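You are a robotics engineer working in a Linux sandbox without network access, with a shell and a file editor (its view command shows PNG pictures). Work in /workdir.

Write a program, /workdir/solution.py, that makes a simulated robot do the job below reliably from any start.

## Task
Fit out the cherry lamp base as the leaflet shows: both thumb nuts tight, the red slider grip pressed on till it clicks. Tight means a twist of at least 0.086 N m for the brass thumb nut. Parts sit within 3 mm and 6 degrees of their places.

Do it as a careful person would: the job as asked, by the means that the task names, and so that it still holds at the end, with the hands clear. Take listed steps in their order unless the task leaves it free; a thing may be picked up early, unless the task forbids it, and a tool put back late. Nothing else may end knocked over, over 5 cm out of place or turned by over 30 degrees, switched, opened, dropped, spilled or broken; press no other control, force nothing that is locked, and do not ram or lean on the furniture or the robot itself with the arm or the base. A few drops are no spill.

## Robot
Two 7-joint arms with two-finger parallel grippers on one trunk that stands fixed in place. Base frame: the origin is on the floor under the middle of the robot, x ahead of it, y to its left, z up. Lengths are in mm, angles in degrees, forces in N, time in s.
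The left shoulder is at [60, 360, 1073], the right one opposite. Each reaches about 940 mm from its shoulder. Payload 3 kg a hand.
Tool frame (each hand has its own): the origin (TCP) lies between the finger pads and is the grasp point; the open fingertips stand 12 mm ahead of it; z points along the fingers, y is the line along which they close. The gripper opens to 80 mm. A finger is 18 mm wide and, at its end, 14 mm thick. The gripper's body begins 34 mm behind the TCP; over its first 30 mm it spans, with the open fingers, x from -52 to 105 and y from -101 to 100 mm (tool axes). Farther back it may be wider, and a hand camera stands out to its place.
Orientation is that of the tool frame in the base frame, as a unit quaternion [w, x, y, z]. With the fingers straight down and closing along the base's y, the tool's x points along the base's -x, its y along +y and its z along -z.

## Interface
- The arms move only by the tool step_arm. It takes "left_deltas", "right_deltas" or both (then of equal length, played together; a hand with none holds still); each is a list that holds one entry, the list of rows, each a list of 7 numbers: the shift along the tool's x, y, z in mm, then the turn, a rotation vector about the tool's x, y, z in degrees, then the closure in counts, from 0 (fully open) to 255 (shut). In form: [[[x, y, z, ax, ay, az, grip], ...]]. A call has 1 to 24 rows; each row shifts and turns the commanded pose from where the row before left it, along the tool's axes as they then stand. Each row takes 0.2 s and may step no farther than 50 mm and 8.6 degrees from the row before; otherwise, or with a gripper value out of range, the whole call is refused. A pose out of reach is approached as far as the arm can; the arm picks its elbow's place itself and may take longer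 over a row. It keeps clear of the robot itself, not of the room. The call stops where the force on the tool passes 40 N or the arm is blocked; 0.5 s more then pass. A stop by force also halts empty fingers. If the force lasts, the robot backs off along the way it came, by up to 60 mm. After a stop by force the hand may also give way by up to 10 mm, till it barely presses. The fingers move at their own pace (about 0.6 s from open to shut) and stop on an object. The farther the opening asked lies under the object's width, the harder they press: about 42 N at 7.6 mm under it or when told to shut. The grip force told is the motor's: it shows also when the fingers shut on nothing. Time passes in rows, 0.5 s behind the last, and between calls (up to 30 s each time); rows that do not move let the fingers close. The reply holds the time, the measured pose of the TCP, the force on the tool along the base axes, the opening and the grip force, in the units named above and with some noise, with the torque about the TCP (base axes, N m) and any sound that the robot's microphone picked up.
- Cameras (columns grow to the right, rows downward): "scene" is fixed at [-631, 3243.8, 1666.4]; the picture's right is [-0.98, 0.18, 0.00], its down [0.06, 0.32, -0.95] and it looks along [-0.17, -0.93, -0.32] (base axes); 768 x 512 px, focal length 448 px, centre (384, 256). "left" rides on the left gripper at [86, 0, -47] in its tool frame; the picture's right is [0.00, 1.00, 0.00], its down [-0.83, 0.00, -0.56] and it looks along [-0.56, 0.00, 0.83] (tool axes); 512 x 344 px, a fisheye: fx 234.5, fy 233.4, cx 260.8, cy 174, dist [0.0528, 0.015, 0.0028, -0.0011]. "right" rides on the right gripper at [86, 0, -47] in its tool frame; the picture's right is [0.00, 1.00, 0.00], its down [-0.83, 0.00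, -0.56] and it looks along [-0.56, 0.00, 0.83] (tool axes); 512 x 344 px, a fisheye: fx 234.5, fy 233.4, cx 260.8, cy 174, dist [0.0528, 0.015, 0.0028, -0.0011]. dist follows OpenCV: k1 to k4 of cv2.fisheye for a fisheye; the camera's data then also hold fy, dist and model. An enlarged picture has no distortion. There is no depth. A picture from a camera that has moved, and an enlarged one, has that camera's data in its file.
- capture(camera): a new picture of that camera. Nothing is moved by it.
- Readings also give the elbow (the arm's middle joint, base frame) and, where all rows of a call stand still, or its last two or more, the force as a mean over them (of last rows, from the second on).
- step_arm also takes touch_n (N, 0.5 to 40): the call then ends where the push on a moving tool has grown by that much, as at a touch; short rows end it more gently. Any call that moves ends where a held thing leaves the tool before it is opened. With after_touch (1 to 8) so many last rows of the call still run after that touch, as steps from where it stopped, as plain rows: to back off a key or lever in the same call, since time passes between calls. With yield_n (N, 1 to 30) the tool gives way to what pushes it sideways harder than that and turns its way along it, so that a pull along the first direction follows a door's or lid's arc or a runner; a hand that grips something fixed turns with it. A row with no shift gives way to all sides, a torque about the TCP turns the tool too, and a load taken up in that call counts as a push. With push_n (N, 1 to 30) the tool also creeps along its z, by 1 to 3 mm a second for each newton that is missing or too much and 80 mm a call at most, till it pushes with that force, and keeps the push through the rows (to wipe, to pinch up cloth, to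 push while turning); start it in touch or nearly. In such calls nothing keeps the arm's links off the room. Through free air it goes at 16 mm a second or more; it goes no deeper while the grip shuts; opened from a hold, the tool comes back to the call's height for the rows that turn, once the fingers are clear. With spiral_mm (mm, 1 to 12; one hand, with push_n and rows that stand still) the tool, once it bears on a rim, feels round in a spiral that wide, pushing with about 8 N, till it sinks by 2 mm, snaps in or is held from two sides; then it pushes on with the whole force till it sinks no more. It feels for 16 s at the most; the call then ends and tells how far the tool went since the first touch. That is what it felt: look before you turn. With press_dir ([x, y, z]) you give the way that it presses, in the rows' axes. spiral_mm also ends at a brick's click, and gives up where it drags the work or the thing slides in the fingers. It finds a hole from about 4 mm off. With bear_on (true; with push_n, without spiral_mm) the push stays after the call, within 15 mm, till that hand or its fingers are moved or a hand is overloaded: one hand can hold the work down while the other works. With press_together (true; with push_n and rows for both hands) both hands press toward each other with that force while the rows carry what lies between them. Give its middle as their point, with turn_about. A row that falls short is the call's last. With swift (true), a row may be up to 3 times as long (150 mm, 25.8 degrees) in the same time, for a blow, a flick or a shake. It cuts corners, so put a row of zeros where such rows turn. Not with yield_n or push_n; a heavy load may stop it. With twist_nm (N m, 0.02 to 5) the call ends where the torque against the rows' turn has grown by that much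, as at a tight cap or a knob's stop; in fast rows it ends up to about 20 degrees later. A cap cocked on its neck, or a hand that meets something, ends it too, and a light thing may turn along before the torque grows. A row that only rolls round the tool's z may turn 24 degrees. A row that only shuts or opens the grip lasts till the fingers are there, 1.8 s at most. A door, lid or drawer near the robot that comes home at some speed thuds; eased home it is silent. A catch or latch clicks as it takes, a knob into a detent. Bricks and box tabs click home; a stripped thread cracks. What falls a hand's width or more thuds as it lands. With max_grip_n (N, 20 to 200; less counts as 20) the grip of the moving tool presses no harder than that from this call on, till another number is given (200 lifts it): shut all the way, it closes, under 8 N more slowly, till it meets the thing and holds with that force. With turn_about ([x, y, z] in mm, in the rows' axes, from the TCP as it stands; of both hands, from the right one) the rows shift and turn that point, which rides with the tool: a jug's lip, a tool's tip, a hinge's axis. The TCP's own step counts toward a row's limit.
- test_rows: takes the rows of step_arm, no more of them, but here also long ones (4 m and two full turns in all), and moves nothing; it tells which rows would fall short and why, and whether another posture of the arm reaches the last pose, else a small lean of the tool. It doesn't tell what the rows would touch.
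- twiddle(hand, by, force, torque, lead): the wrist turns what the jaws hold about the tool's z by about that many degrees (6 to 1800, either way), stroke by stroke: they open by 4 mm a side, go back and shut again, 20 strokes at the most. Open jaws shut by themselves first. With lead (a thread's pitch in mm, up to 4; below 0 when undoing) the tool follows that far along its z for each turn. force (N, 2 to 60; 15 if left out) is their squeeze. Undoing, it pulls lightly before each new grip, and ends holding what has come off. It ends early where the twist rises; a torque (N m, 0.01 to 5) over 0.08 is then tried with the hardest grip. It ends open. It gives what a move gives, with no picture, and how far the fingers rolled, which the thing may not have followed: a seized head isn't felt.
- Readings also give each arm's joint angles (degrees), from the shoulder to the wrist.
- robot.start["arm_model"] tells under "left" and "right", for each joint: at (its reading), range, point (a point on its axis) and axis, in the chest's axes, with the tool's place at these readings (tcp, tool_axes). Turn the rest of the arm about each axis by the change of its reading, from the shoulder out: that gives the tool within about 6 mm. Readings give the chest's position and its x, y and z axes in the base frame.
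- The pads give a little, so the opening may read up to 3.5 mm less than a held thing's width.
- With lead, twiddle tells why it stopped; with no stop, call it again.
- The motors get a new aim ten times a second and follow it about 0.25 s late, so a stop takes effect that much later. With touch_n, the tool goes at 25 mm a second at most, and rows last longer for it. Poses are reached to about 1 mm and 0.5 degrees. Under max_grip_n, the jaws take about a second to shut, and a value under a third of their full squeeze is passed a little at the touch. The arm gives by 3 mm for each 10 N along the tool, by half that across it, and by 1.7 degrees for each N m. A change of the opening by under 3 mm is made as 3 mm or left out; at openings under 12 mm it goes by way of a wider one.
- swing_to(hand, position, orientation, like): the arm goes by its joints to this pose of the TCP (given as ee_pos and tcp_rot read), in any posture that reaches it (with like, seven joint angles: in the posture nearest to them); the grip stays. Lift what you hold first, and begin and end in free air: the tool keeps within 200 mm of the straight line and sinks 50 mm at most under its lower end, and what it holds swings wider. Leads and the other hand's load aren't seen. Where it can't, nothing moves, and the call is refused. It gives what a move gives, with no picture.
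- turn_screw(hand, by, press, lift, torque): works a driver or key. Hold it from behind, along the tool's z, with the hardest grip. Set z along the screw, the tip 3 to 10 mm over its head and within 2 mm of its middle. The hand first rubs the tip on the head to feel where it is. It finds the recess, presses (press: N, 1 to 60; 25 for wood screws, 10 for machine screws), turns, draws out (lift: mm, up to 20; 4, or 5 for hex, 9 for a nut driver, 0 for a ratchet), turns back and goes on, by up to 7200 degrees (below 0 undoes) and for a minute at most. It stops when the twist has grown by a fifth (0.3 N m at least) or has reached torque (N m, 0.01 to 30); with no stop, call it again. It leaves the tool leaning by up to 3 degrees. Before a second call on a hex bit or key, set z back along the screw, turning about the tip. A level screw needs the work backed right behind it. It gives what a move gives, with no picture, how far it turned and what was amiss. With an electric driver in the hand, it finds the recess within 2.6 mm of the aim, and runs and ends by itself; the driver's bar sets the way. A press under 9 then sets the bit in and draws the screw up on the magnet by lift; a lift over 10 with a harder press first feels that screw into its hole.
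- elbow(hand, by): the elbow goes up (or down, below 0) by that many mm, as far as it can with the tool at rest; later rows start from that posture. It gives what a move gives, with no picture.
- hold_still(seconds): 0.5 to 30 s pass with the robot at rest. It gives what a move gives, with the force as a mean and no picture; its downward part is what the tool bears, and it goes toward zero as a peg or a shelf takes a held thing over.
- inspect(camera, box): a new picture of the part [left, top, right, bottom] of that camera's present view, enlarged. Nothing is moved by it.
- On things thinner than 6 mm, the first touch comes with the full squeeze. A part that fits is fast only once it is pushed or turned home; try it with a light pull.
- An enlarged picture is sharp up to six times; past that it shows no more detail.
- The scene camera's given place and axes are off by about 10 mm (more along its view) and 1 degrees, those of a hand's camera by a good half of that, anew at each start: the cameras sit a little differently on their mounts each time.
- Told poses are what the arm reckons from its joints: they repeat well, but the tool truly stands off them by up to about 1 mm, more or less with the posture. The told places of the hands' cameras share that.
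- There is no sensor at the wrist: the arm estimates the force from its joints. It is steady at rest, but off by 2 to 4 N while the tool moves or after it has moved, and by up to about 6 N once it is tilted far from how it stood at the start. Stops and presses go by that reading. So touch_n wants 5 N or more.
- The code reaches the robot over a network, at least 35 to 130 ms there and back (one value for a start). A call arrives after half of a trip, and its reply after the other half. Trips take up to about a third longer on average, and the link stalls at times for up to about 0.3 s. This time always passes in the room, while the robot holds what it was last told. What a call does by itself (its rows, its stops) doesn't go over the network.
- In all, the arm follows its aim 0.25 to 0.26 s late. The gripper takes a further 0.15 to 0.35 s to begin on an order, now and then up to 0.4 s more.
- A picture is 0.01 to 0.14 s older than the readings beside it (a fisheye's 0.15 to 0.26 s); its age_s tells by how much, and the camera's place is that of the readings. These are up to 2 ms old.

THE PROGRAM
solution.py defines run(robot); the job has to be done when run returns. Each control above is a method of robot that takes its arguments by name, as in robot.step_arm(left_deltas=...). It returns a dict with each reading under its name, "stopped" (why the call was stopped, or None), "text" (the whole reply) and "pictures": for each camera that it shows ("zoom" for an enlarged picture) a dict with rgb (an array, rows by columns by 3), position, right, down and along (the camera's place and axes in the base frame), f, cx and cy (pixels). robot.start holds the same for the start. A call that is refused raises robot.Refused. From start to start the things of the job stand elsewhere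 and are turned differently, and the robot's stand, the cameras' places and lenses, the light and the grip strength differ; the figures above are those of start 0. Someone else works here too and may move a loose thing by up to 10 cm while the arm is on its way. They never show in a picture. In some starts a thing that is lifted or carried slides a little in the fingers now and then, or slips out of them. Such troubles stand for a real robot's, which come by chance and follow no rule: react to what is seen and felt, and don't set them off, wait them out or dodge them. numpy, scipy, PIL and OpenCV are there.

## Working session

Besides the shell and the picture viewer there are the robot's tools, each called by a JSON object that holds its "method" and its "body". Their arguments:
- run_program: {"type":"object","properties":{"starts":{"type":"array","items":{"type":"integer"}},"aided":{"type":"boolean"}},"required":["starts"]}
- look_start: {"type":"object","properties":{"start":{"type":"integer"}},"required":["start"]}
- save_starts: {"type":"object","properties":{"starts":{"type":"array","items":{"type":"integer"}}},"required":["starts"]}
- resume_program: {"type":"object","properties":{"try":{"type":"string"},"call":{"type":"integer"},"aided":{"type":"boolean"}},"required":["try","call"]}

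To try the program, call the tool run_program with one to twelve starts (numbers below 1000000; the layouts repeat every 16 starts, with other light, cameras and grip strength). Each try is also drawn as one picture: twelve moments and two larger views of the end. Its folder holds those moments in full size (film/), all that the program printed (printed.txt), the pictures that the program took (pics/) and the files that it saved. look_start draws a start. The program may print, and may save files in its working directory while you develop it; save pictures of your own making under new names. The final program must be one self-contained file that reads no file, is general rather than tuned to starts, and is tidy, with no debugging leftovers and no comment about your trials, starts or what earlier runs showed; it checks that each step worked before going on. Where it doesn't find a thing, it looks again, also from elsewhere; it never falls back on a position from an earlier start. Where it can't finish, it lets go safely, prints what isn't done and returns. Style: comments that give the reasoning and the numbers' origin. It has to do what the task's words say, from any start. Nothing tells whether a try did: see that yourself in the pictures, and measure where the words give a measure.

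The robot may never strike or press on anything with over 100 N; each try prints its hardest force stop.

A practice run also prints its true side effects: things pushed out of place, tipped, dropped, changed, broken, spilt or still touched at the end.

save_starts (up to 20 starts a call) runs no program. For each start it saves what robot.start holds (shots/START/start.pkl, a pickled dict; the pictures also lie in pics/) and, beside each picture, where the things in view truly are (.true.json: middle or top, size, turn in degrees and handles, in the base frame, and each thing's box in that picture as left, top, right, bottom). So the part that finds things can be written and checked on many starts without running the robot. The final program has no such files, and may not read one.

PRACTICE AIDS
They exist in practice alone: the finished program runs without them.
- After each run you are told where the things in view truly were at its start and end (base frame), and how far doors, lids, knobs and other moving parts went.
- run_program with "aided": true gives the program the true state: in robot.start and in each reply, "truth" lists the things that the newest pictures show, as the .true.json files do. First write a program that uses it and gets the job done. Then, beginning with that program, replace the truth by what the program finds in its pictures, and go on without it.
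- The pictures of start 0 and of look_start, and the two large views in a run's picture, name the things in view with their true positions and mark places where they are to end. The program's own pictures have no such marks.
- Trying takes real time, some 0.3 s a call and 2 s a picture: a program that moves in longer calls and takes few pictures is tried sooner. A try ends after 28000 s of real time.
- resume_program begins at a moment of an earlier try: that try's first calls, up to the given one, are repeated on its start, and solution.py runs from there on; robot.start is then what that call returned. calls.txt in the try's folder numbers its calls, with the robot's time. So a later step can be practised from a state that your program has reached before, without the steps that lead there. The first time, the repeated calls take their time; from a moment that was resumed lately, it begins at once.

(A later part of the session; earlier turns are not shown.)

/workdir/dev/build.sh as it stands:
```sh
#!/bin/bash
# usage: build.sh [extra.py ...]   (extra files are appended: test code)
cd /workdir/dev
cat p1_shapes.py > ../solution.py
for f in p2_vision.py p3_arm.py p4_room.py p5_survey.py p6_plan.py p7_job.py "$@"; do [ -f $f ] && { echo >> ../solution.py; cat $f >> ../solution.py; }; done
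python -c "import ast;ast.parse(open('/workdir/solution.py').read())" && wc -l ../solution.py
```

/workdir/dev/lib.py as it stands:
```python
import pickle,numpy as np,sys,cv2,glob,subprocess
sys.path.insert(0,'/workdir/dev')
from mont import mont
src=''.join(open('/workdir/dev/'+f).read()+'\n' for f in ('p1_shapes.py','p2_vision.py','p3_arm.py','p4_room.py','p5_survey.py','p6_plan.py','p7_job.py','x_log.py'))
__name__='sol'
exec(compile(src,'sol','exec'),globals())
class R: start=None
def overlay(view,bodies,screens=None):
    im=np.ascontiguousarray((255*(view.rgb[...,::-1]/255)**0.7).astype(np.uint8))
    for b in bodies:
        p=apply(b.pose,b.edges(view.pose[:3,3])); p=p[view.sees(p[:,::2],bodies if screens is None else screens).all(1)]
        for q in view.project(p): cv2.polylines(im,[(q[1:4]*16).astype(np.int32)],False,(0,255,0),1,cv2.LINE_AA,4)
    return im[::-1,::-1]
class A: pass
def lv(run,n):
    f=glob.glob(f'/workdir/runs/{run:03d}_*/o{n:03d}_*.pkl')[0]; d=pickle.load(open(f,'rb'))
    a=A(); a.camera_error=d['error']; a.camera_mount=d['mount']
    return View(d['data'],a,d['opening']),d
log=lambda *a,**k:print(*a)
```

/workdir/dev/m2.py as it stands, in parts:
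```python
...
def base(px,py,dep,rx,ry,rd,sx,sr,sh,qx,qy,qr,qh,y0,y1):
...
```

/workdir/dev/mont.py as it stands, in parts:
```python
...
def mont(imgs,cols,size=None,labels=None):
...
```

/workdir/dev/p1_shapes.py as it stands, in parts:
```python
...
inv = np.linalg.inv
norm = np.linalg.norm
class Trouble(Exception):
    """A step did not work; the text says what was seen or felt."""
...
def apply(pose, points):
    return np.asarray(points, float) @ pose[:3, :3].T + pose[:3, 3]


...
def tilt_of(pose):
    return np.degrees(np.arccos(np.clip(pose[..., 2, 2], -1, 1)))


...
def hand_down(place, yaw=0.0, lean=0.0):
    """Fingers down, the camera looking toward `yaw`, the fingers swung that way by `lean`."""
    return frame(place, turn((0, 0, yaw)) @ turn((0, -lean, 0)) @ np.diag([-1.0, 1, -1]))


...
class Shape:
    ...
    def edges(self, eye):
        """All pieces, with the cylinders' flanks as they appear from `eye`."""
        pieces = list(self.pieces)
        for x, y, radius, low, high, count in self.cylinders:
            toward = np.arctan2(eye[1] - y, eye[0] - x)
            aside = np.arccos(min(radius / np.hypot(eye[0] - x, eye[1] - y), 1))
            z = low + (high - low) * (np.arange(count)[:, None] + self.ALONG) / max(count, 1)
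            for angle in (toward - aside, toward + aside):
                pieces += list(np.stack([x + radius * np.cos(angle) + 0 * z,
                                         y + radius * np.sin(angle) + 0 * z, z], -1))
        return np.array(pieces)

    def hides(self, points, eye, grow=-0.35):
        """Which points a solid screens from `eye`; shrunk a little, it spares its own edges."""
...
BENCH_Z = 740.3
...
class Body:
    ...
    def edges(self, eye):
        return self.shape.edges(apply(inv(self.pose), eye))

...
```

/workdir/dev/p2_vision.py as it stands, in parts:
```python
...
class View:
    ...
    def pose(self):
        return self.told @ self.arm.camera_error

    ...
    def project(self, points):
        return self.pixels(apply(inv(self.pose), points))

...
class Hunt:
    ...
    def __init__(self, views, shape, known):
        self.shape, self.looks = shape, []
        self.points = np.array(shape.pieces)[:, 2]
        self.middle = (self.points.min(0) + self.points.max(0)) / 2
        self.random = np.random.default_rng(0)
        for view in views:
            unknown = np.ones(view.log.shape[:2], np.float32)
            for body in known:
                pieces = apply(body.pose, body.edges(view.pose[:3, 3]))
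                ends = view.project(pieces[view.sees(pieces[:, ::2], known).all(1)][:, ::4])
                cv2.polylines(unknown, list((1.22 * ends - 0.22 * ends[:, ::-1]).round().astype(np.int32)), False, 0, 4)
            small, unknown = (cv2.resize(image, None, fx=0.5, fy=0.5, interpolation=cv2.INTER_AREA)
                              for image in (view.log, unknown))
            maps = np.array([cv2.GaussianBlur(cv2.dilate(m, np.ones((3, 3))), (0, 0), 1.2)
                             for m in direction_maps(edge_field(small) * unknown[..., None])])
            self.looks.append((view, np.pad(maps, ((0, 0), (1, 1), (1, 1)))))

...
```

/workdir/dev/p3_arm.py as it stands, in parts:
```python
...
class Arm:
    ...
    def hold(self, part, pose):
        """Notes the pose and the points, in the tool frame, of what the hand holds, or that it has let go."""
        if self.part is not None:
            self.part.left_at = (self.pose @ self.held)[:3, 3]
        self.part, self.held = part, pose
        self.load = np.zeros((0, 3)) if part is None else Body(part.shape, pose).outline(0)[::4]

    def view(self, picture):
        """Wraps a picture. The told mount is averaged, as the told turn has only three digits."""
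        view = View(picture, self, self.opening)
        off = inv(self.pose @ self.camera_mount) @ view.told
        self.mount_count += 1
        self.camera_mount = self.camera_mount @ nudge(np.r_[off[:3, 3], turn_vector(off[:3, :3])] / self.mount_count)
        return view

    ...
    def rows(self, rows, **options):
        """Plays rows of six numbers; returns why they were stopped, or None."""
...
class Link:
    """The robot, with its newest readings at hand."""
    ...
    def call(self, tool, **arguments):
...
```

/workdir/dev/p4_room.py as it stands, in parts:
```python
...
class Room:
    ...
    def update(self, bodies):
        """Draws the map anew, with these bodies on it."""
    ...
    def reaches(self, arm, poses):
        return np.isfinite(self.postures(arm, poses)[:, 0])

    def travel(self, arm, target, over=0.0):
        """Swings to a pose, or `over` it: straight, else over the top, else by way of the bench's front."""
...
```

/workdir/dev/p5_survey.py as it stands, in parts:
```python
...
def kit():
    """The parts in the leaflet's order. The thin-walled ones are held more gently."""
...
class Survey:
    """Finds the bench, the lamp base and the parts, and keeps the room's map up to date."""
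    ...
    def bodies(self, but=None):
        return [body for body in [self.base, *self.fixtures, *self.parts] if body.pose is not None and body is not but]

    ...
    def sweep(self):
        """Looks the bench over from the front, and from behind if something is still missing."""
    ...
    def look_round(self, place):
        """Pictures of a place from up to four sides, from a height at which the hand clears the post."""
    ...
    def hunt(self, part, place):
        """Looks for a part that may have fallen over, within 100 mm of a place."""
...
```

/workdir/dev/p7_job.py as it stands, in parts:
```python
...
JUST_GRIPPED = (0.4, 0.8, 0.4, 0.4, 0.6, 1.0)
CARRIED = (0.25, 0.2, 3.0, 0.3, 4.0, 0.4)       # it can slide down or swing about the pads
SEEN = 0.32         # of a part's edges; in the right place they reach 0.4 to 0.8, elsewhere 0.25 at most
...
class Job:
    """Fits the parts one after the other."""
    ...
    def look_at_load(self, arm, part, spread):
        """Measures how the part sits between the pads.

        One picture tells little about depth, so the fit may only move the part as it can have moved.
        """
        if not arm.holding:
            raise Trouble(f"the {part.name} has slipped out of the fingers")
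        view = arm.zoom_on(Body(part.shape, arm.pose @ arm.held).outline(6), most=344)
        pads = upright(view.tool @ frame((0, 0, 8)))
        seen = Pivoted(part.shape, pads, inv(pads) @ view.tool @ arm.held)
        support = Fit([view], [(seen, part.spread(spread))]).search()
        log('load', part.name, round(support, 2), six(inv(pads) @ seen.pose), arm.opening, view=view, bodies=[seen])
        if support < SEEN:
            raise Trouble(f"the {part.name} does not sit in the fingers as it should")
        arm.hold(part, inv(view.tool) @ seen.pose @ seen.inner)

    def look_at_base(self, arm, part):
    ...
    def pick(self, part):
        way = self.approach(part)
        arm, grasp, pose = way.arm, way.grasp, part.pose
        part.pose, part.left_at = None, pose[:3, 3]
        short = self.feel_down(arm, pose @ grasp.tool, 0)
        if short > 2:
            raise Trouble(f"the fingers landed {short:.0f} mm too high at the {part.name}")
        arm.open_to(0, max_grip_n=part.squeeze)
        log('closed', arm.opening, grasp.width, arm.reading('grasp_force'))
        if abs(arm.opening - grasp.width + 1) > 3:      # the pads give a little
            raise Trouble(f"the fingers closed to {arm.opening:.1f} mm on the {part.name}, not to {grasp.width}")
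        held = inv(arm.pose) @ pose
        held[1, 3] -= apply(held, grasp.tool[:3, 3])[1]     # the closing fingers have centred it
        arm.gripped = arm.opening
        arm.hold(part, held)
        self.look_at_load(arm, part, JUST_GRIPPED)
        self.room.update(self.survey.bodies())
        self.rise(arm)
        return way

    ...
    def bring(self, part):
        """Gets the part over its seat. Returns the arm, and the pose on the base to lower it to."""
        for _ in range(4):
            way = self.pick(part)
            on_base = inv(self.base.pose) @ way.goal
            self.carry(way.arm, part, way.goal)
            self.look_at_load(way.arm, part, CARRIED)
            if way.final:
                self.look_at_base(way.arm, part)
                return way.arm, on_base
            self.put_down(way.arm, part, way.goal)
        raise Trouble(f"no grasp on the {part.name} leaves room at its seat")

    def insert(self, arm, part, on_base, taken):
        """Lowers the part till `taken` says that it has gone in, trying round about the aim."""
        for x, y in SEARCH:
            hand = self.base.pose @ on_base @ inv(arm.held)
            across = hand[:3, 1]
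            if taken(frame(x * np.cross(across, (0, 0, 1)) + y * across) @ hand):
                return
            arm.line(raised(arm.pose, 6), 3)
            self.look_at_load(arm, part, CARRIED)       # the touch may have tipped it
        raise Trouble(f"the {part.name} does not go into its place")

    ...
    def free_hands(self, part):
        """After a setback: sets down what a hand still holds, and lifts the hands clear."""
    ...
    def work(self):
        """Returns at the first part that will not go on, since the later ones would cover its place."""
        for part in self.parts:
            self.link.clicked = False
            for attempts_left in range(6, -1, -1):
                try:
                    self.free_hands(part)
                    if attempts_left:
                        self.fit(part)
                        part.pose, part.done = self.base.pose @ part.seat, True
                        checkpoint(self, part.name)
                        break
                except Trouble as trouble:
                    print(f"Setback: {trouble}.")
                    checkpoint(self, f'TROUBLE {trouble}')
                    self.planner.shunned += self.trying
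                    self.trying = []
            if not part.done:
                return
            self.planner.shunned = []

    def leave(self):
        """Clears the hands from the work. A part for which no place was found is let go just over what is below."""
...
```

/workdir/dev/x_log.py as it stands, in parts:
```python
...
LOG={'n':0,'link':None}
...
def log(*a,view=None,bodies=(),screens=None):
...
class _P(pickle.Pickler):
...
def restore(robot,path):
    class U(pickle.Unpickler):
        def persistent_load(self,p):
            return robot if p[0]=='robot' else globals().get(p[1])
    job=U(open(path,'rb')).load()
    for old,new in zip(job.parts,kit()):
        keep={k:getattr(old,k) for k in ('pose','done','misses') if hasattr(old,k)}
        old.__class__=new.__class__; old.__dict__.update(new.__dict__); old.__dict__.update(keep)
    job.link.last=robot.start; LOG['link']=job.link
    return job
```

View /workdir/dev/v.png

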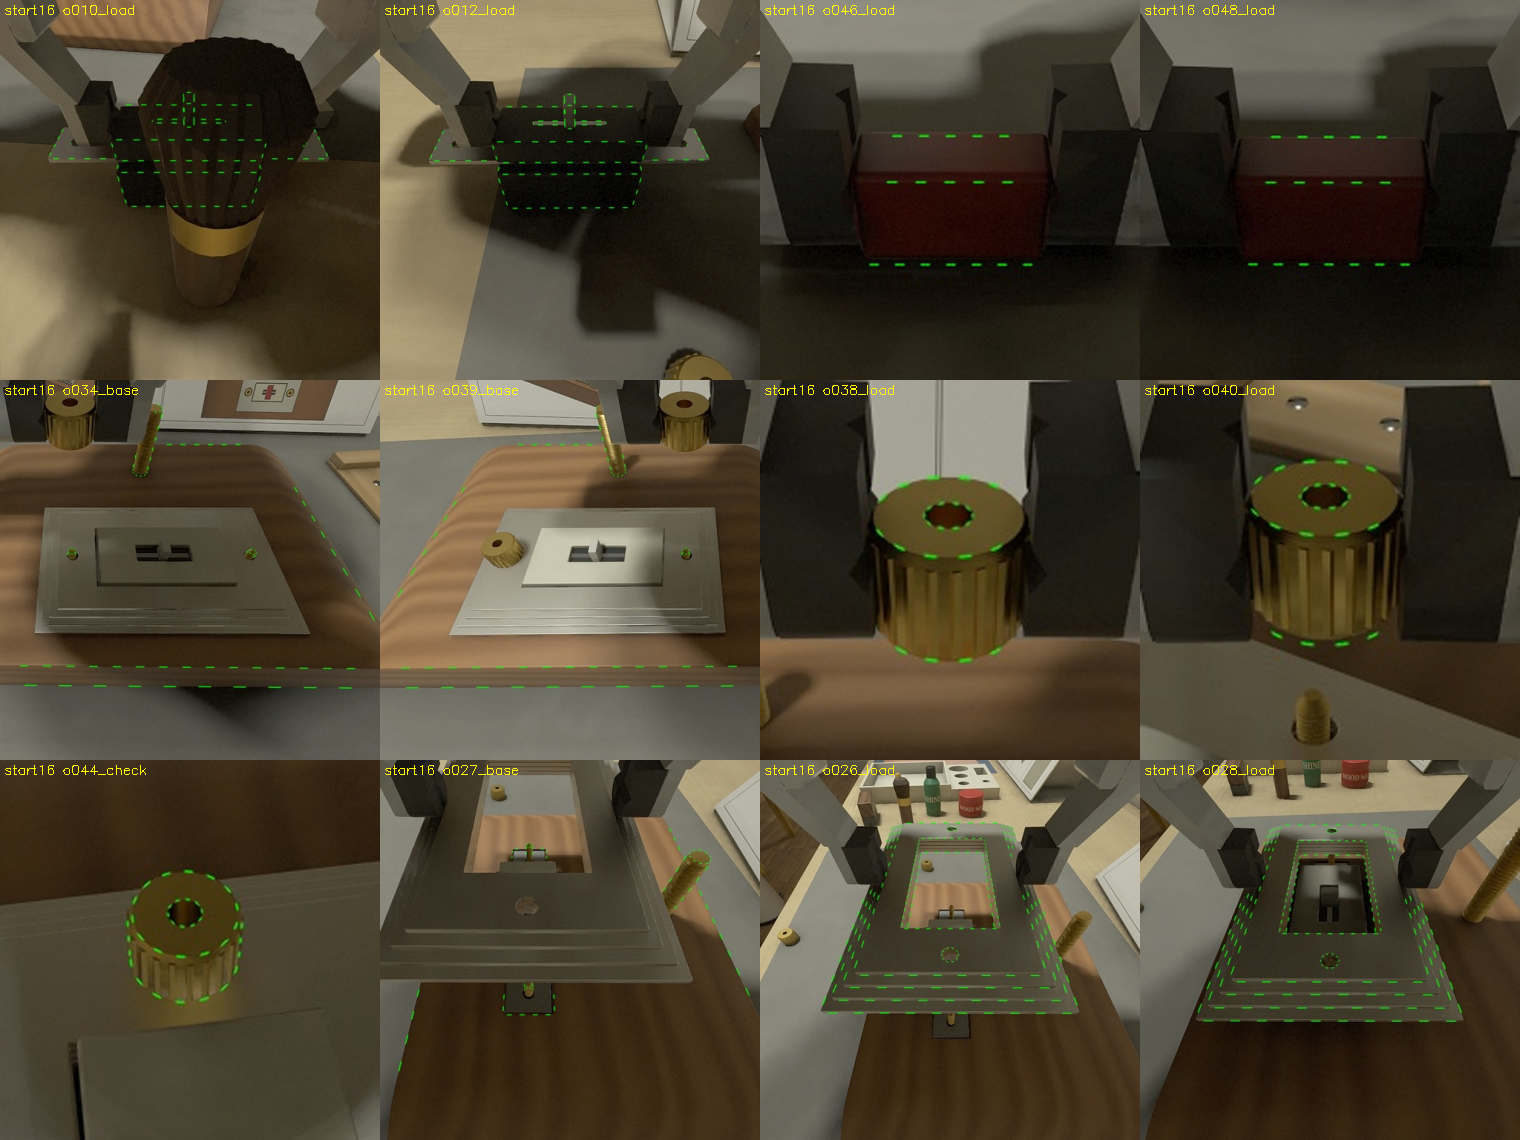

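```bash
cd /workdir/dev; python - <<'E'
import re
def sub(f,a,b,c=1):
    s=open(f).read(); assert a in s,(f,a); open(f,'w').write(s.replace(a,b,c))
sub('p1_shapes.py',"        return np.array(pieces)\n\n    def hides","        return np.reshape(pieces, (-1, len(self.ALONG), 3))\n\n    def hides")
sub('p2_vision.py',"""                pieces = apply(body.pose, body.edges(view.pose[:3, 3]))
                ends""","""                pieces = apply(body.pose, body.edges(view.pose[:3, 3]))
                if not len(pieces):
                    continue
                ends""")
sub('p7_job.py','''        """Measures how the part sits between the pads.

        One picture''','''        """Measures how the part sits between the pads; says whether it was seen there.

        One picture''')
sub('p7_job.py','''        if support < SEEN:
            raise Trouble(f"the {part.name} does not sit in the fingers as it should")
        arm.hold(part, inv(view.tool) @ seen.pose @ seen.inner)
''','''        if support > SEEN:
            arm.hold(part, inv(view.tool) @ seen.pose @ seen.inner)
        return support > SEEN

    def check_load(self, arm, part):
        if not self.look_at_load(arm, part, CARRIED):
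            raise Trouble(f"the {part.name} does not sit in the fingers as it should")
''')
sub('p7_job.py',"        self.look_at_load(arm, part, JUST_GRIPPED)\n","        self.look_at_load(arm, part, JUST_GRIPPED)      # it may be hidden here; it is checked again later\n")
sub('p7_job.py',"self.look_at_load(way.arm, part, CARRIED)","self.check_load(way.arm, part)")
sub('p7_job.py',"self.look_at_load(arm, part, CARRIED)       # the touch","self.check_load(arm, part)      # the touch")
sub('p7_job.py',"        for part in self.parts:\n            self.link.clicked = False","        for part in [part for part in self.parts if not part.done]:\n            self.link.clicked = False")
sub('x_log.py',"('pose','done','misses')","('pose','done','misses','left_at')")
E
cat > x_resume.py <<'E'

def run(robot):
    job=restore(robot,open('/workdir/dev/resume.txt').read().strip())
    job.work(); job.leave()
    print([p.name for p in job.parts if not p.done])
E
cat > x_hunt.py <<'E'

_look_round=Survey.look_round
def _lr(self,place):
    views=_look_round(self,place)
    LOG['h']=LOG.get('h',0)+1
    with open(f"hunt{LOG['h']}.pkl",'wb') as f: _P(f).dump((self,views,place))
    return views
Survey.look_round=_lr
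E
echo /workdir/runs/034_start18/state_c97.pkl > resume.txt; ./build.sh x_log.py x_hunt.py x_resume.py; tail -3 ../runs/034_start18/calls.txt; sed -n 95,99p ../runs/034_start18/calls.txt | cut -c1-200; ls ../runs/034_start18
```

```text
2143 ../solution.py
108 152.9 s swing_to
109 154.1 s hold_still
110 154.1 s inspect
95 131.6 s step_arm
96 133.1 s step_arm
97 135.6 s swing_to
98 138.5 s swing_to
99 139.9 s step_arm
calls.txt
film
film.png
log.txt
o001_sight.jpg
o001_sight.pkl
o002_load.jpg
o002_load.pkl
o003_load.jpg
o003_load.pkl
o004_sight.jpg
o004_sight.pkl
o005_load.jpg
o005_load.pkl
pics
printed.txt
solution.py
state_c97.pkl
```

```bash
cd /workdir/dev; cat > x_drop.py <<'E'

def run(robot):
    parts=kit(); job=Job(Link(robot),parts); sv=job.survey
    sv.sweep()
    rnd=np.random.default_rng(int(abs(sv.base.pose[0,3]*100)))
    n=0
    for part in [parts[i] for i in rnd.permutation(8)]:
        try:
            way=job.pick(part); arm=way.arm
            spots=job.planner.spots(part)
            onbase=rnd.random()<0.6
            for _ in range(30):
                p=apply(sv.base.pose,(rnd.uniform(-130,130),rnd.uniform(-70,10),0)) if onbase else spots[rnd.integers(len(spots))][:3,3]
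                hand=hand_down((p[0],p[1],BENCH_Z+150),rnd.uniform(-90,90),rnd.uniform(-15,15))
                if job.room.reaches(arm,[hand])[0]: break
            job.room.travel(arm,hand)
            d=rnd.normal(size=2)*12
            arm.closure=0
            arm.rows([(d[0],d[1],0,0,0,0)]*4)
            arm.hold(None,None)
            job.link.call('hold_still',seconds=1.5)
            sv.room.update(sv.bodies(part))
            views=sv.look_round(part.left_at)
            r=job.link.call('capture',camera=arm.name)
            n+=1
            truth=r.get('truth')
            with open(f"drop{n}.pkl",'wb') as f: _P(f).dump((sv,views,part,truth))
            log('dropped',part.name,part.left_at.round(),len(views))
        except Trouble as t:
            log('TROUBLE',t)
            job.free_hands(part)
E
./build.sh x_log.py x_drop.py
```

```text
2160 ../solution.py
```

{"method": "run_program", "body": {"starts": [0,1,4,8], "aided": true}}

```text
start 0: the program ran to its end; ended at 426 s after 291 calls; force stops 0; side effects: none; picture: runs/035_start0/film.png
truly, at the start (base frame, mm): cherry lamp base middle [742.0, -187.0, 785.0], turned -95.0 degrees; pocket liner middle [785.0, 135.0, 753.0], turned 161.0 degrees; dimmer module middle [673.0, 109.0, 760.0], turned 5.0 degrees; dimmer insert middle [632.0, 46.0, 745.0], turned 11.0 degrees; stepped switch plate middle [790.0, -407.0, 756.0], turned -2.0 degrees; pierced dome middle [568.0, -483.0, 758.0], turned -151.0 degrees; brass thumb nut middle [695.0, 16.0, 745.0], turned 157.0 degrees; brass thumb nut middle [543.0, -110.0, 745.0], turned -111.0 degrees; slider grip middle [609.0, -392.0, 746.0], turned -12.0 degrees
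truly, at the end (base frame, mm): cherry lamp base middle [742.0, -187.0, 785.0], turned -95.0 degrees; pocket liner middle [783.0, 28.0, 753.0], turned 33.0 degrees; dimmer module middle [704.0, 60.0, 760.0], turned 3.0 degrees; dimmer insert middle [671.0, -2.0, 745.0], turned -122.0 degrees; stepped switch plate middle [694.0, -267.0, 791.0], turned -13.0 degrees; pierced dome middle [536.0, -43.0, 758.0], turned 5.0 degrees; brass thumb nut middle [684.0, -162.0, 794.0], turned -122.0 degrees; brass thumb nut middle [584.0, -144.0, 745.0], turned -23.0 degrees; slider grip middle [675.0, -207.0, 799.0], turned -163.0 degrees; dusting brush middle [662.0, 160.0, 775.0], turned -90.0 degrees; small buffing block middle [587.0, 200.0, 758.0], turned -84.0 degrees; filler wax stick middle [652.0, 220.0, 771.0], turned -90.0 degrees; sealed polish flask middle [712.0, 215.0, 776.0], turned -90.0 degrees; sealed wax pot middle [787.0, 210.0, 757.0], turned -90.0 degrees

start 1: the program ran to its end; ended at 559 s after 403 calls; force stops 0; side effects: none; picture: runs/035_start1/film.png
truly, at the start (base frame, mm): cherry lamp base middle [785.0, -172.0, 785.0], turned -99.0 degrees; pocket liner middle [630.0, -115.0, 753.0], turned -169.0 degrees; dimmer module middle [790.0, 17.0, 760.0], turned -2.0 degrees; dimmer insert middle [632.0, 72.0, 745.0], turned -55.0 degrees; stepped switch plate middle [792.0, -412.0, 756.0], turned 0.0 degrees; pierced dome middle [561.0, -325.0, 758.0], turned -21.0 degrees; brass thumb nut middle [623.0, -442.0, 745.0], turned 168.0 degrees; brass thumb nut middle [696.0, -431.0, 745.0], turned 127.0 degrees; slider grip middle [642.0, -260.0, 746.0], turned 43.0 degrees; small buffing block middle [587.0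, 200.0, 758.0], turned -84.0 degrees; dusting brush middle [662.0, 160.0, 775.0], turned -90.0 degrees; filler wax stick middle [652.0, 220.0, 771.0], turned -90.0 degrees; sealed polish flask middle [712.0, 215.0, 776.0], turned -90.0 degrees; sealed wax pot middle [787.0, 210.0, 757.0], turned -90.0 degrees
truly, at the end (base frame, mm): cherry lamp base middle [785.0, -172.0, 785.0], turned -99.0 degrees; pocket liner middle [826.0, -23.0, 768.0], turned -48.0 degrees; dimmer module middle [758.0, -178.0, 792.0], turned -85.0 degrees; dimmer insert middle [621.0, -4.0, 745.0], turned -43.0 degrees; stepped switch plate middle [670.0, -235.0, 770.0], turned 93.0 degrees; pierced dome middle [663.0, -61.0, 758.0], turned -164.0 degrees; brass thumb nut middle [728.0, -240.0, 791.0], turned 163.0 degrees; brass thumb nut middle [669.0, -231.0, 745.0], turned -171.0 degrees; slider grip middle [815.0, -451.0, 746.0], turned -128.0 degrees; leaflet middle [1014.0, -179.0, 873.0], turned -90.0 degrees; dusting brush middle [662.0, 160.0, 775.0], turned -90.0 degrees

start 4: the program ran to its end; ended at 434 s after 301 calls; force stops 0; side effects: none; picture: runs/035_start4/film.png
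truly, at the start (base frame, mm): cherry lamp base middle [771.0, -186.0, 785.0], turned -103.0 degrees; pocket liner middle [824.0, 137.0, 753.0], turned -16.0 degrees; dimmer module middle [719.0, 8.0, 760.0], turned -6.0 degrees; dimmer insert middle [607.0, -73.0, 745.0], turned -116.0 degrees; stepped switch plate middle [792.0, -412.0, 756.0], turned 0.0 degrees; pierced dome middle [670.0, -417.0, 758.0], turned -154.0 degrees; brass thumb nut middle [575.0, -204.0, 745.0], turned 10.0 degrees; brass thumb nut middle [876.0, -423.0, 745.0], turned 148.0 degrees; slider grip middle [611.0, 12.0, 746.0], turned 75.0 degrees; small buffing block middle [587.0, 200.0, 758.0], turned -84.0 degrees; dusting brush middle [662.0, 160.0, 775.0], turned -90.0 degrees; filler wax stick middle [652.0, 220.0, 771.0], turned -90.0 degrees; sealed polish flask middle [712.0, 215.0, 776.0], turned -90.0 degrees; sealed wax pot middle [787.0, 210.0, 757.0], turned -90.0 degrees
truly, at the end (base frame, mm): cherry lamp base middle [771.0, -186.0, 785.0], turned -103.0 degrees; pocket liner middle [632.0, -70.0, 761.0], turned -39.0 degrees; dimmer module middle [765.0, 78.0, 760.0], turned 45.0 degrees; dimmer insert middle [609.0, -175.0, 745.0], turned 74.0 degrees; stepped switch plate middle [559.0, -381.0, 744.0], turned 70.0 degrees; pierced dome middle [679.0, 56.0, 758.0], turned -174.0 degrees; brass thumb nut middle [627.0, 7.0, 748.0], turned 0.0 degrees; brass thumb nut middle [614.0, -174.0, 749.0], turned 168.0 degrees; slider grip middle [547.0, 41.0, 746.0], turned 77.0 degrees; leaflet middle [1015.0, -198.0, 873.0], turned -94.0 degrees; dusting brush middle [662.0, 160.0, 775.0], turned -90.0 degrees

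start 8: the program ran to its end; ended at 422 s after 283 calls; force stops 0; side effects: none; picture: runs/035_start8/film.png
truly, at the start (base frame, mm): cherry lamp base middle [803.0, -196.0, 785.0], turned -91.0 degrees; pocket liner middle [824.0, 60.0, 753.0], turned -65.0 degrees; dimmer module middle [716.0, 73.0, 760.0], turned -17.0 degrees; dimmer insert middle [603.0, 54.0, 745.0], turned -3.0 degrees; stepped switch plate middle [792.0, -412.0, 756.0], turned 0.0 degrees; pierced dome middle [589.0, -227.0, 758.0], turned -58.0 degrees; brass thumb nut middle [597.0, -287.0, 745.0], turned 169.0 degrees; brass thumb nut middle [636.0, -66.0, 745.0], turned -149.0 degrees; slider grip middle [675.0, -132.0, 746.0], turned 52.0 degrees; dusting brush middle [662.0, 160.0, 775.0], turned -90.0 degrees; small buffing block middle [587.0, 200.0, 758.0], turned -84.0 degrees; filler wax stick middle [652.0, 220.0, 771.0], turned -90.0 degrees; sealed polish flask middle [712.0, 215.0, 776.0], turned -90.0 degrees; sealed wax pot middle [787.0, 210.0, 757.0], turned -90.0 degrees; care caddy middle [711.0, 375.0, 755.0], turned -90.0 degrees
truly, at the end (base frame, mm): cherry lamp base middle [803.0, -196.0, 785.0], turned -91.0 degrees; pocket liner middle [791.0, 83.0, 761.0], turned 122.0 degrees; dimmer module middle [755.0, -118.0, 806.0], turned 100.0 degrees; dimmer insert middle [758.0, -239.0, 794.0], turned 22.0 degrees; stepped switch plate middle [688.0, -298.0, 765.0], turned -70.0 degrees; pierced dome middle [590.0, -225.0, 758.0], turned -56.0 degrees; brass thumb nut middle [788.0, -355.0, 748.0], turned 59.0 degrees; brass thumb nut middle [587.0, -270.0, 748.0], turned 132.0 degrees; slider grip middle [766.0, -202.0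, 769.0], turned -100.0 degrees; leaflet middle [1013.0, -137.0, 873.0], turned -91.0 degrees; dusting brush middle [662.0, 160.0, 775.0], turned -90.0 degrees
```

```bash
cd /workdir/dev; for s in 0 1 4 8; do echo == $s; grep -E "dropped|TROUBLE|STOP" ../runs/035_start$s/log.txt | cut -c1-170; done; cat > t_hunt0.py <<'E'
from lib import *
def load(path):
    class U(pickle.Unpickler):
        def persistent_load(self,p): return None if p[0]=='robot' else globals().get(p[1])
    return U(open(path,'rb')).load()
if sys.argv[0].endswith('t_hunt0.py'):
    sv,views,part,truth=load('/workdir/runs/035_start1/drop1.pkl')
    print(truth)
E
python t_hunt0.py
```

```text
== 0
[104 c83] dropped slider grip [ 692. -187.  877.] 4
[147 c116] dropped thumb nut [ 645. -112.  863.] 4
[188 c147] dropped switch plate [ 713. -240.  875.] 4
[233 c178] dropped dimmer insert [622. -27. 891.] 4
[277 c209] dropped thumb nut [ 648. -192.  876.] 4
[311 c221] TROUBLE the fingers closed to 0.0 mm on the dimmer module, not to 56.0
[379 c259] dropped pocket liner [708.   7. 861.] 4
[426 c291] dropped pierced dome [529. -25. 870.] 4
== 1
[110 c84] dropped switch plate [ 694. -298.  865.] 4
[156 c116] dropped pocket liner [836. -50. 862.] 4
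[201 c148] dropped thumb nut [ 643. -244.  877.] 4
[350 c267] dropped dimmer module [ 802. -203.  866.] 4
[409 c304] dropped dimmer insert [624.   5. 879.] 4
[467 c340] dropped pierced dome [627.   4. 883.] 4
[514 c372] dropped slider grip [ 679. -264.  879.] 4
[558 c403] dropped thumb nut [ 722. -232.  877.] 4
== 4
[111 c87] dropped dimmer module [741.  74. 858.] 4
[158 c120] dropped switch plate [ 546. -415.  884.] 4
[211 c155] dropped pierced dome [612.  75. 867.] 4
[256 c188] dropped dimmer insert [ 724. -114.  872.] 4
[312 c221] dropped pocket liner [ 569. -120.  856.] 4
[329 c232] TROUBLE the fingers closed to 0.0 mm on the slider grip, not to 11.9
[380 c269] dropped thumb nut [630.  30. 876.] 4
[434 c301] dropped thumb nut [ 650. -256.  889.] 4
== 8
[108 c84] dropped slider grip [ 789. -233.  878.] 4
[154 c115] dropped thumb nut [ 732. -419.  881.] 4
[201 c147] dropped thumb nut [ 529. -282.  877.] 4
[244 c178] dropped switch plate [ 689. -310.  879.] 4
[260 c185] TROUBLE the fingers landed 6 mm too high at the pierced dome
[310 c219] dropped dimmer module [ 714. -140.  855.] 4
[377 c252] dropped pocket liner [800. -47. 863.] 4
[422 c283] dropped dimmer insert [ 745. -247.  875.] 4
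[{'name': 'cherry lamp base', 'centre': [785.0, -172.0, 785.0], 'size': [280.0, 160.0, 90.0], 'yaw': -99.0, 'tilt': 0, 'foot_top_z': [740.0, 830.0]}, {'name': 'pocket liner', 'centre': [630.0, -115.0, 753.0], 'size': [67.0, 43.0, 27.0], 'yaw': -169.0, 'tilt': 0, 'foot_top_z': [740.0, 767.0]}, {'name': 'dimmer module', 'centre': [790.0, 17.0, 760.0], 'size': [110.0, 33.0, 40.0], 'yaw': -2.0, 'tilt': 0, 'foot_top_z': [740.0, 780.0]}, {'name': 'dimmer insert', 'centre': [632.0, 72.0, 745.0], 'size': [67.0, 35.0, 10.0], 'yaw': -55.0, 'tilt': 0, 'foot_top_z': [740.0, 750.0]}, {'name': 'stepped switch plate', 'centre': [671.0, -235.0, 770.0], 'size': [128.0, 79.0, 8.0], 'yaw': 94.0, 'tilt': 44, 'foot_top_z': [740.0, 801.0]}, {'name': 'pierced dome', 'centre': [561.0, -325.0, 758.0], 'size': [47.0, 47.0, 37.0], 'yaw': -21.0, 'tilt': 0, 'foot_top_z': [740.0, 777.0]}, {'name': 'brass thumb nut', 'centre': [623.0, -442.0, 745.0], 'size': [16.0, 15.0, 11.0], 'yaw': 168.0, 'tilt': 0, 'foot_top_z': [740.0, 751.0]}, {'name': 'brass thumb nut', 'centre': [696.0, -431.0, 745.0], 'size': [16.0, 15.0, 11.0], 'yaw': 127.0, 'tilt': 0, 'foot_top_z': [740.0, 751.0]}, {'name': 'slider grip', 'centre': [618.0, -270.0, 746.0], 'size': [12.0, 27.0, 13.0], 'yaw': 98.0, 'tilt': 90, 'foot_top_z': [740.0, 752.0]}, {'name': 'leaflet', 'centre': [1014.0, -179.0, 873.0], 'size': [420.0, 193.0, 265.0], 'yaw': -90.0, 'tilt': 0, 'foot_top_z': [740.0, 1005.0]}]
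```

```bash
cd /workdir/dev; cat > t_hunt.py <<'E'
from t_hunt0 import *
import time,lib
def cases(args):
    for a in args:
        r,s,ns=a.split(':')
        for n in (ns.split(',') if ns else range(1,9)):
            f=f'/workdir/runs/{int(r):03d}_start{s}/drop{n}.pkl'
            if glob.glob(f): yield f'{r}:{s}:{n}',f
def fresh(sv):
    for old,new in zip(sv.parts,kit()):
        keep={k:getattr(old,k) for k in ('pose','done','misses','left_at') if hasattr(old,k)}
        old.__dict__.update(new.__dict__); old.__dict__.update(keep)
def crop(view,bodies,centre,half=70):
    im=overlay(view,bodies); h,w=im.shape[:2]
    p=view.project(np.array([centre]))[0]; p=np.array([w-1-p[0],h-1-p[1]])
    k=int(view.data['f']*half/norm(view.pose[:3,3]-centre))
    return cv2.getRectSubPix(np.ascontiguousarray(im),(2*k,2*k),tuple(map(float,p)))
if sys.argv[0].endswith('t_hunt.py'):
  ims=[];names=[]
  for name,f in cases(sys.argv[1:]):
    sv,views,part,truth=load(f); fresh(sv)
    ts=[t for t in truth if part.name.split()[-1] in t['name']]
    lines=[]
    globals()['log']=lambda *a,**k:lines.append(a)
    sv.look_round=lambda place:views
    sv.hunt.__func__.__globals__['log']=globals()['log']
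    t0=time.time(); sv.hunt(part,part.left_at); dt=time.time()-t0
    pts=np.array(part.shape.pieces)[:,2]; mid=(pts.min(0)+pts.max(0))/2
    c=apply(part.pose,mid) if part.pose is not None else None
    t=min(ts,key=lambda t:norm(np.array(t['centre'])-(c if c is not None else part.left_at))) if ts else None
    sup=sorted([l[2] for l in lines if l[0]=='hunt'])[::-1][:4]
    print(name,part.name,f'{dt:.0f}s','truth',t and (t['centre'],t['yaw'],t['tilt'],round(norm((t['centre']-part.left_at)[:2]))),'| found',c is not None and (c.round(1),round(tilt_of(part.pose))),'err',c is not None and t and round(norm(c-t['centre']),1),sup,flush=True)
    if t:
      for v in views[1:3]:
        ims.append(crop(v,[part] if c is not None else [],np.array(t['centre']),max(25,0.8*max(t['size'])))); names.append(name)
  cv2.imwrite('/workdir/dev/v.png',mont(ims,6,(250,250),names))
E
(OMP_NUM_THREADS=1 python t_hunt.py 35:0: 35:1: > h1.txt 2>&1; cp v.png v1.png) & sleep 5; OMP_NUM_THREADS=1 python t_hunt.py 35:4: 35:8: > h2.txt 2>&1; cp v.png v2.png; wait; cat h1.txt h2.txt
```

```text
35:0:1 slider grip 27s truth ([675.0, -207.0, 799.0], -163.0, 90, 26) | found (array([ 675.9, -208.3,  799.4]), 91) err 1.6 [np.float64(0.58), np.float64(0.58), np.float64(0.58), np.float64(0.58)]
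35:0:2 thumb nut 25s truth ([684.0, -162.0, 794.0], -122.0, 90, 63) | found (array([ 684.8, -162.8,  794.2]), 88) err 1.2 [np.float64(0.65), np.float64(0.65), np.float64(0.65), np.float64(0.65)]
35:0:3 switch plate 41s truth ([694.0, -267.0, 791.0], -13.0, 18, 33) | found (array([ 694.8, -268.4,  791.3]), 162) err 1.6 [np.float64(0.62), np.float64(0.62), np.float64(0.62), np.float64(0.62)]
35:0:4 dimmer insert 25s truth ([700.0, -3.0, 745.0], -112.0, 0, 82) | found (array([701.3,  -3.7, 745.5]), 178) err 1.6 [np.float64(0.77), np.float64(0.77), np.float64(0.77), np.float64(0.77)]
35:0:5 thumb nut 25s truth ([584.0, -144.0, 745.0], -23.0, 180, 80) | found (array([ 584.3, -145.2,  744.9]), 172) err 1.3 [np.float64(0.63), np.float64(0.62), np.float64(0.62), np.float64(0.61)]
35:0:6 pocket liner 26s truth ([783.0, 28.0, 753.0], 33.0, 0, 78) | found (array([783.8,  26.8, 753.7]), 0) err 1.6 [np.float64(0.48), np.float64(0.48), np.float64(0.48), np.float64(0.48)]
35:0:7 pierced dome 31s truth ([536.0, -43.0, 758.0], 5.0, 0, 20) | found (array([537.2, -43.8, 759.3]), 1) err 2.0 [np.float64(0.47), np.float64(0.46), np.float64(0.46), np.float64(0.46)]
35:1:1 switch plate 40s truth ([671.0, -235.0, 770.0], 94.0, 44, 67) | found (array([ 671.7, -234.8,  769.9]), 141) err 0.7 [np.float64(0.59), np.float64(0.59), np.float64(0.56), np.float64(0.56)]
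35:1:2 pocket liner 26s truth ([826.0, -23.0, 768.0], -49.0, 33, 29) | found (array([826.1, -22.9, 768.1]), 34) err 0.2 [np.float64(0.66), np.float64(0.66), np.float64(0.66), np.float64(0.66)]
35:1:3 thumb nut 27s truth ([669.0, -231.0, 745.0], -171.0, 0, 29) | found False err False [np.float64(0.48), np.float64(0.48), np.float64(0.48), np.float64(0.47)]
35:1:4 dimmer module 33s truth ([758.0, -178.0, 792.0], -85.0, 40, 50) | found (array([ 758.1, -178.4,  792.1]), 40) err 0.4 [np.float64(0.61), np.float64(0.61), np.float64(0.32), np.float64(0.31)]
35:1:5 dimmer insert 27s truth ([621.0, -4.0, 745.0], -43.0, 0, 10) | found (array([621.1,  -3.6, 744.6]), 0) err 0.6 [np.float64(0.68), np.float64(0.68), np.float64(0.68), np.float64(0.68)]
35:1:6 pierced dome 34s truth ([663.0, -61.0, 758.0], -164.0, 180, 74) | found (array([662.8, -61.1, 757.7]), 179) err 0.4 [np.float64(0.62), np.float64(0.62), np.float64(0.62), np.float64(0.62)]
35:1:7 slider grip 24s truth ([815.0, -451.0, 746.0], -128.0, 90, 231) | found False err False [np.float64(0.51), np.float64(0.48), np.float64(0.48), np.float64(0.47)]
35:1:8 thumb nut 27s truth ([728.0, -240.0, 791.0], 163.0, 0, 10) | found (array([ 728.2, -239.9,  791.2]), 173) err 0.3 [np.float64(0.58), np.float64(0.58), np.float64(0.57), np.float64(0.57)]
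35:4:1 dimmer module 35s truth ([767.0, 85.0, 762.0], 45.0, 6, 28) | found (array([766.4,  85.6, 763.2]), 5) err 1.5 [np.float64(0.62), np.float64(0.62), np.float64(0.62), np.float64(0.62)]
35:4:2 switch plate 40s truth ([559.0, -381.0, 744.0], 70.0, 0, 37) | found (array([ 558.2, -382.2,  743.4]), 178) err 1.5 [np.float64(0.66), np.float64(0.66), np.float64(0.66), np.float64(0.66)]
35:4:3 pierced dome 30s truth ([679.0, 56.0, 758.0], -174.0, 0, 70) | found (array([678.5,  56.3, 760.1]), 2) err 2.1 [np.float64(0.45), np.float64(0.45), np.float64(0.45), np.float64(0.45)]
35:4:4 dimmer insert 24s truth ([612.0, -176.0, 745.0], 74.0, 180, 128) | found (array([ 611.9, -176.7,  744.5]), 175) err 0.8 [np.float64(0.6), np.float64(0.6), np.float64(0.55), np.float64(0.54)]
35:4:5 pocket liner 25s truth ([632.0, -70.0, 761.0], -39.0, 90, 80) | found (array([632.5, -70.8, 761.9]), 89) err 1.3 [np.float64(0.78), np.float64(0.78), np.float64(0.78), np.float64(0.78)]
35:4:6 thumb nut 28s truth ([627.0, 7.0, 748.0], 0.0, 90, 23) | found (array([626.3,   8.6, 749.7]), 99) err 2.5 [np.float64(0.53), np.float64(0.51), np.float64(0.51), np.float64(0.45)]
35:4:7 thumb nut 25s truth ([614.0, -174.0, 749.0], 168.0, 137, 90) | found (array([ 614.7, -174.7,  749.5]), 126) err 1.1 [np.float64(0.54), np.float64(0.52), np.float64(0.52), np.float64(0.49)]
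35:8:1 slider grip 22s truth ([766.0, -202.0, 769.0], -100.0, 90, 38) | found (array([ 766.3, -202.9,  769.3]), 87) err 1.0 [np.float64(0.54), np.float64(0.51), np.float64(0.51), np.float64(0.49)]
35:8:2 thumb nut 24s truth ([788.0, -355.0, 748.0], 59.0, 90, 85) | found (array([ 789.2, -355.2,  746.6]), 144) err 1.9 [np.float64(0.39), np.float64(0.38), np.float64(0.38), np.float64(0.38)]
35:8:3 thumb nut 25s truth ([587.0, -270.0, 748.0], 132.0, 90, 59) | found (array([ 586.9, -270.8,  747.2]), 83) err 1.1 [np.float64(0.56), np.float64(0.55), np.float64(0.55), np.float64(0.54)]
35:8:4 switch plate 42s truth ([688.0, -298.0, 765.0], -70.0, 34, 12) | found (array([ 688.7, -298. ,  764.2]), 150) err 1.1 [np.float64(0.68), np.float64(0.67), np.float64(0.66), np.float64(0.66)]
35:8:5 dimmer module 33s truth ([755.0, -118.0, 806.0], 99.0, 0, 47) | found (array([ 755.4, -118.1,  805.7]), 0) err 0.5 [np.float64(0.76), np.float64(0.76), np.float64(0.76), np.float64(0.76)]
35:8:6 pocket liner 28s truth ([791.0, 83.0, 761.0], 122.0, 90, 130) | found False err False [np.float64(0.38), np.float64(0.38), np.float64(0.38), np.float64(0.37)]
35:8:7 dimmer insert 27s truth ([758.0, -239.0, 794.0], 22.0, 6, 16) | found (array([ 757.6, -239.3,  794.5]), 6) err 0.7 [np.float64(0.84), np.float64(0.84), np.float64(0.84), np.float64(0.84)]
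```

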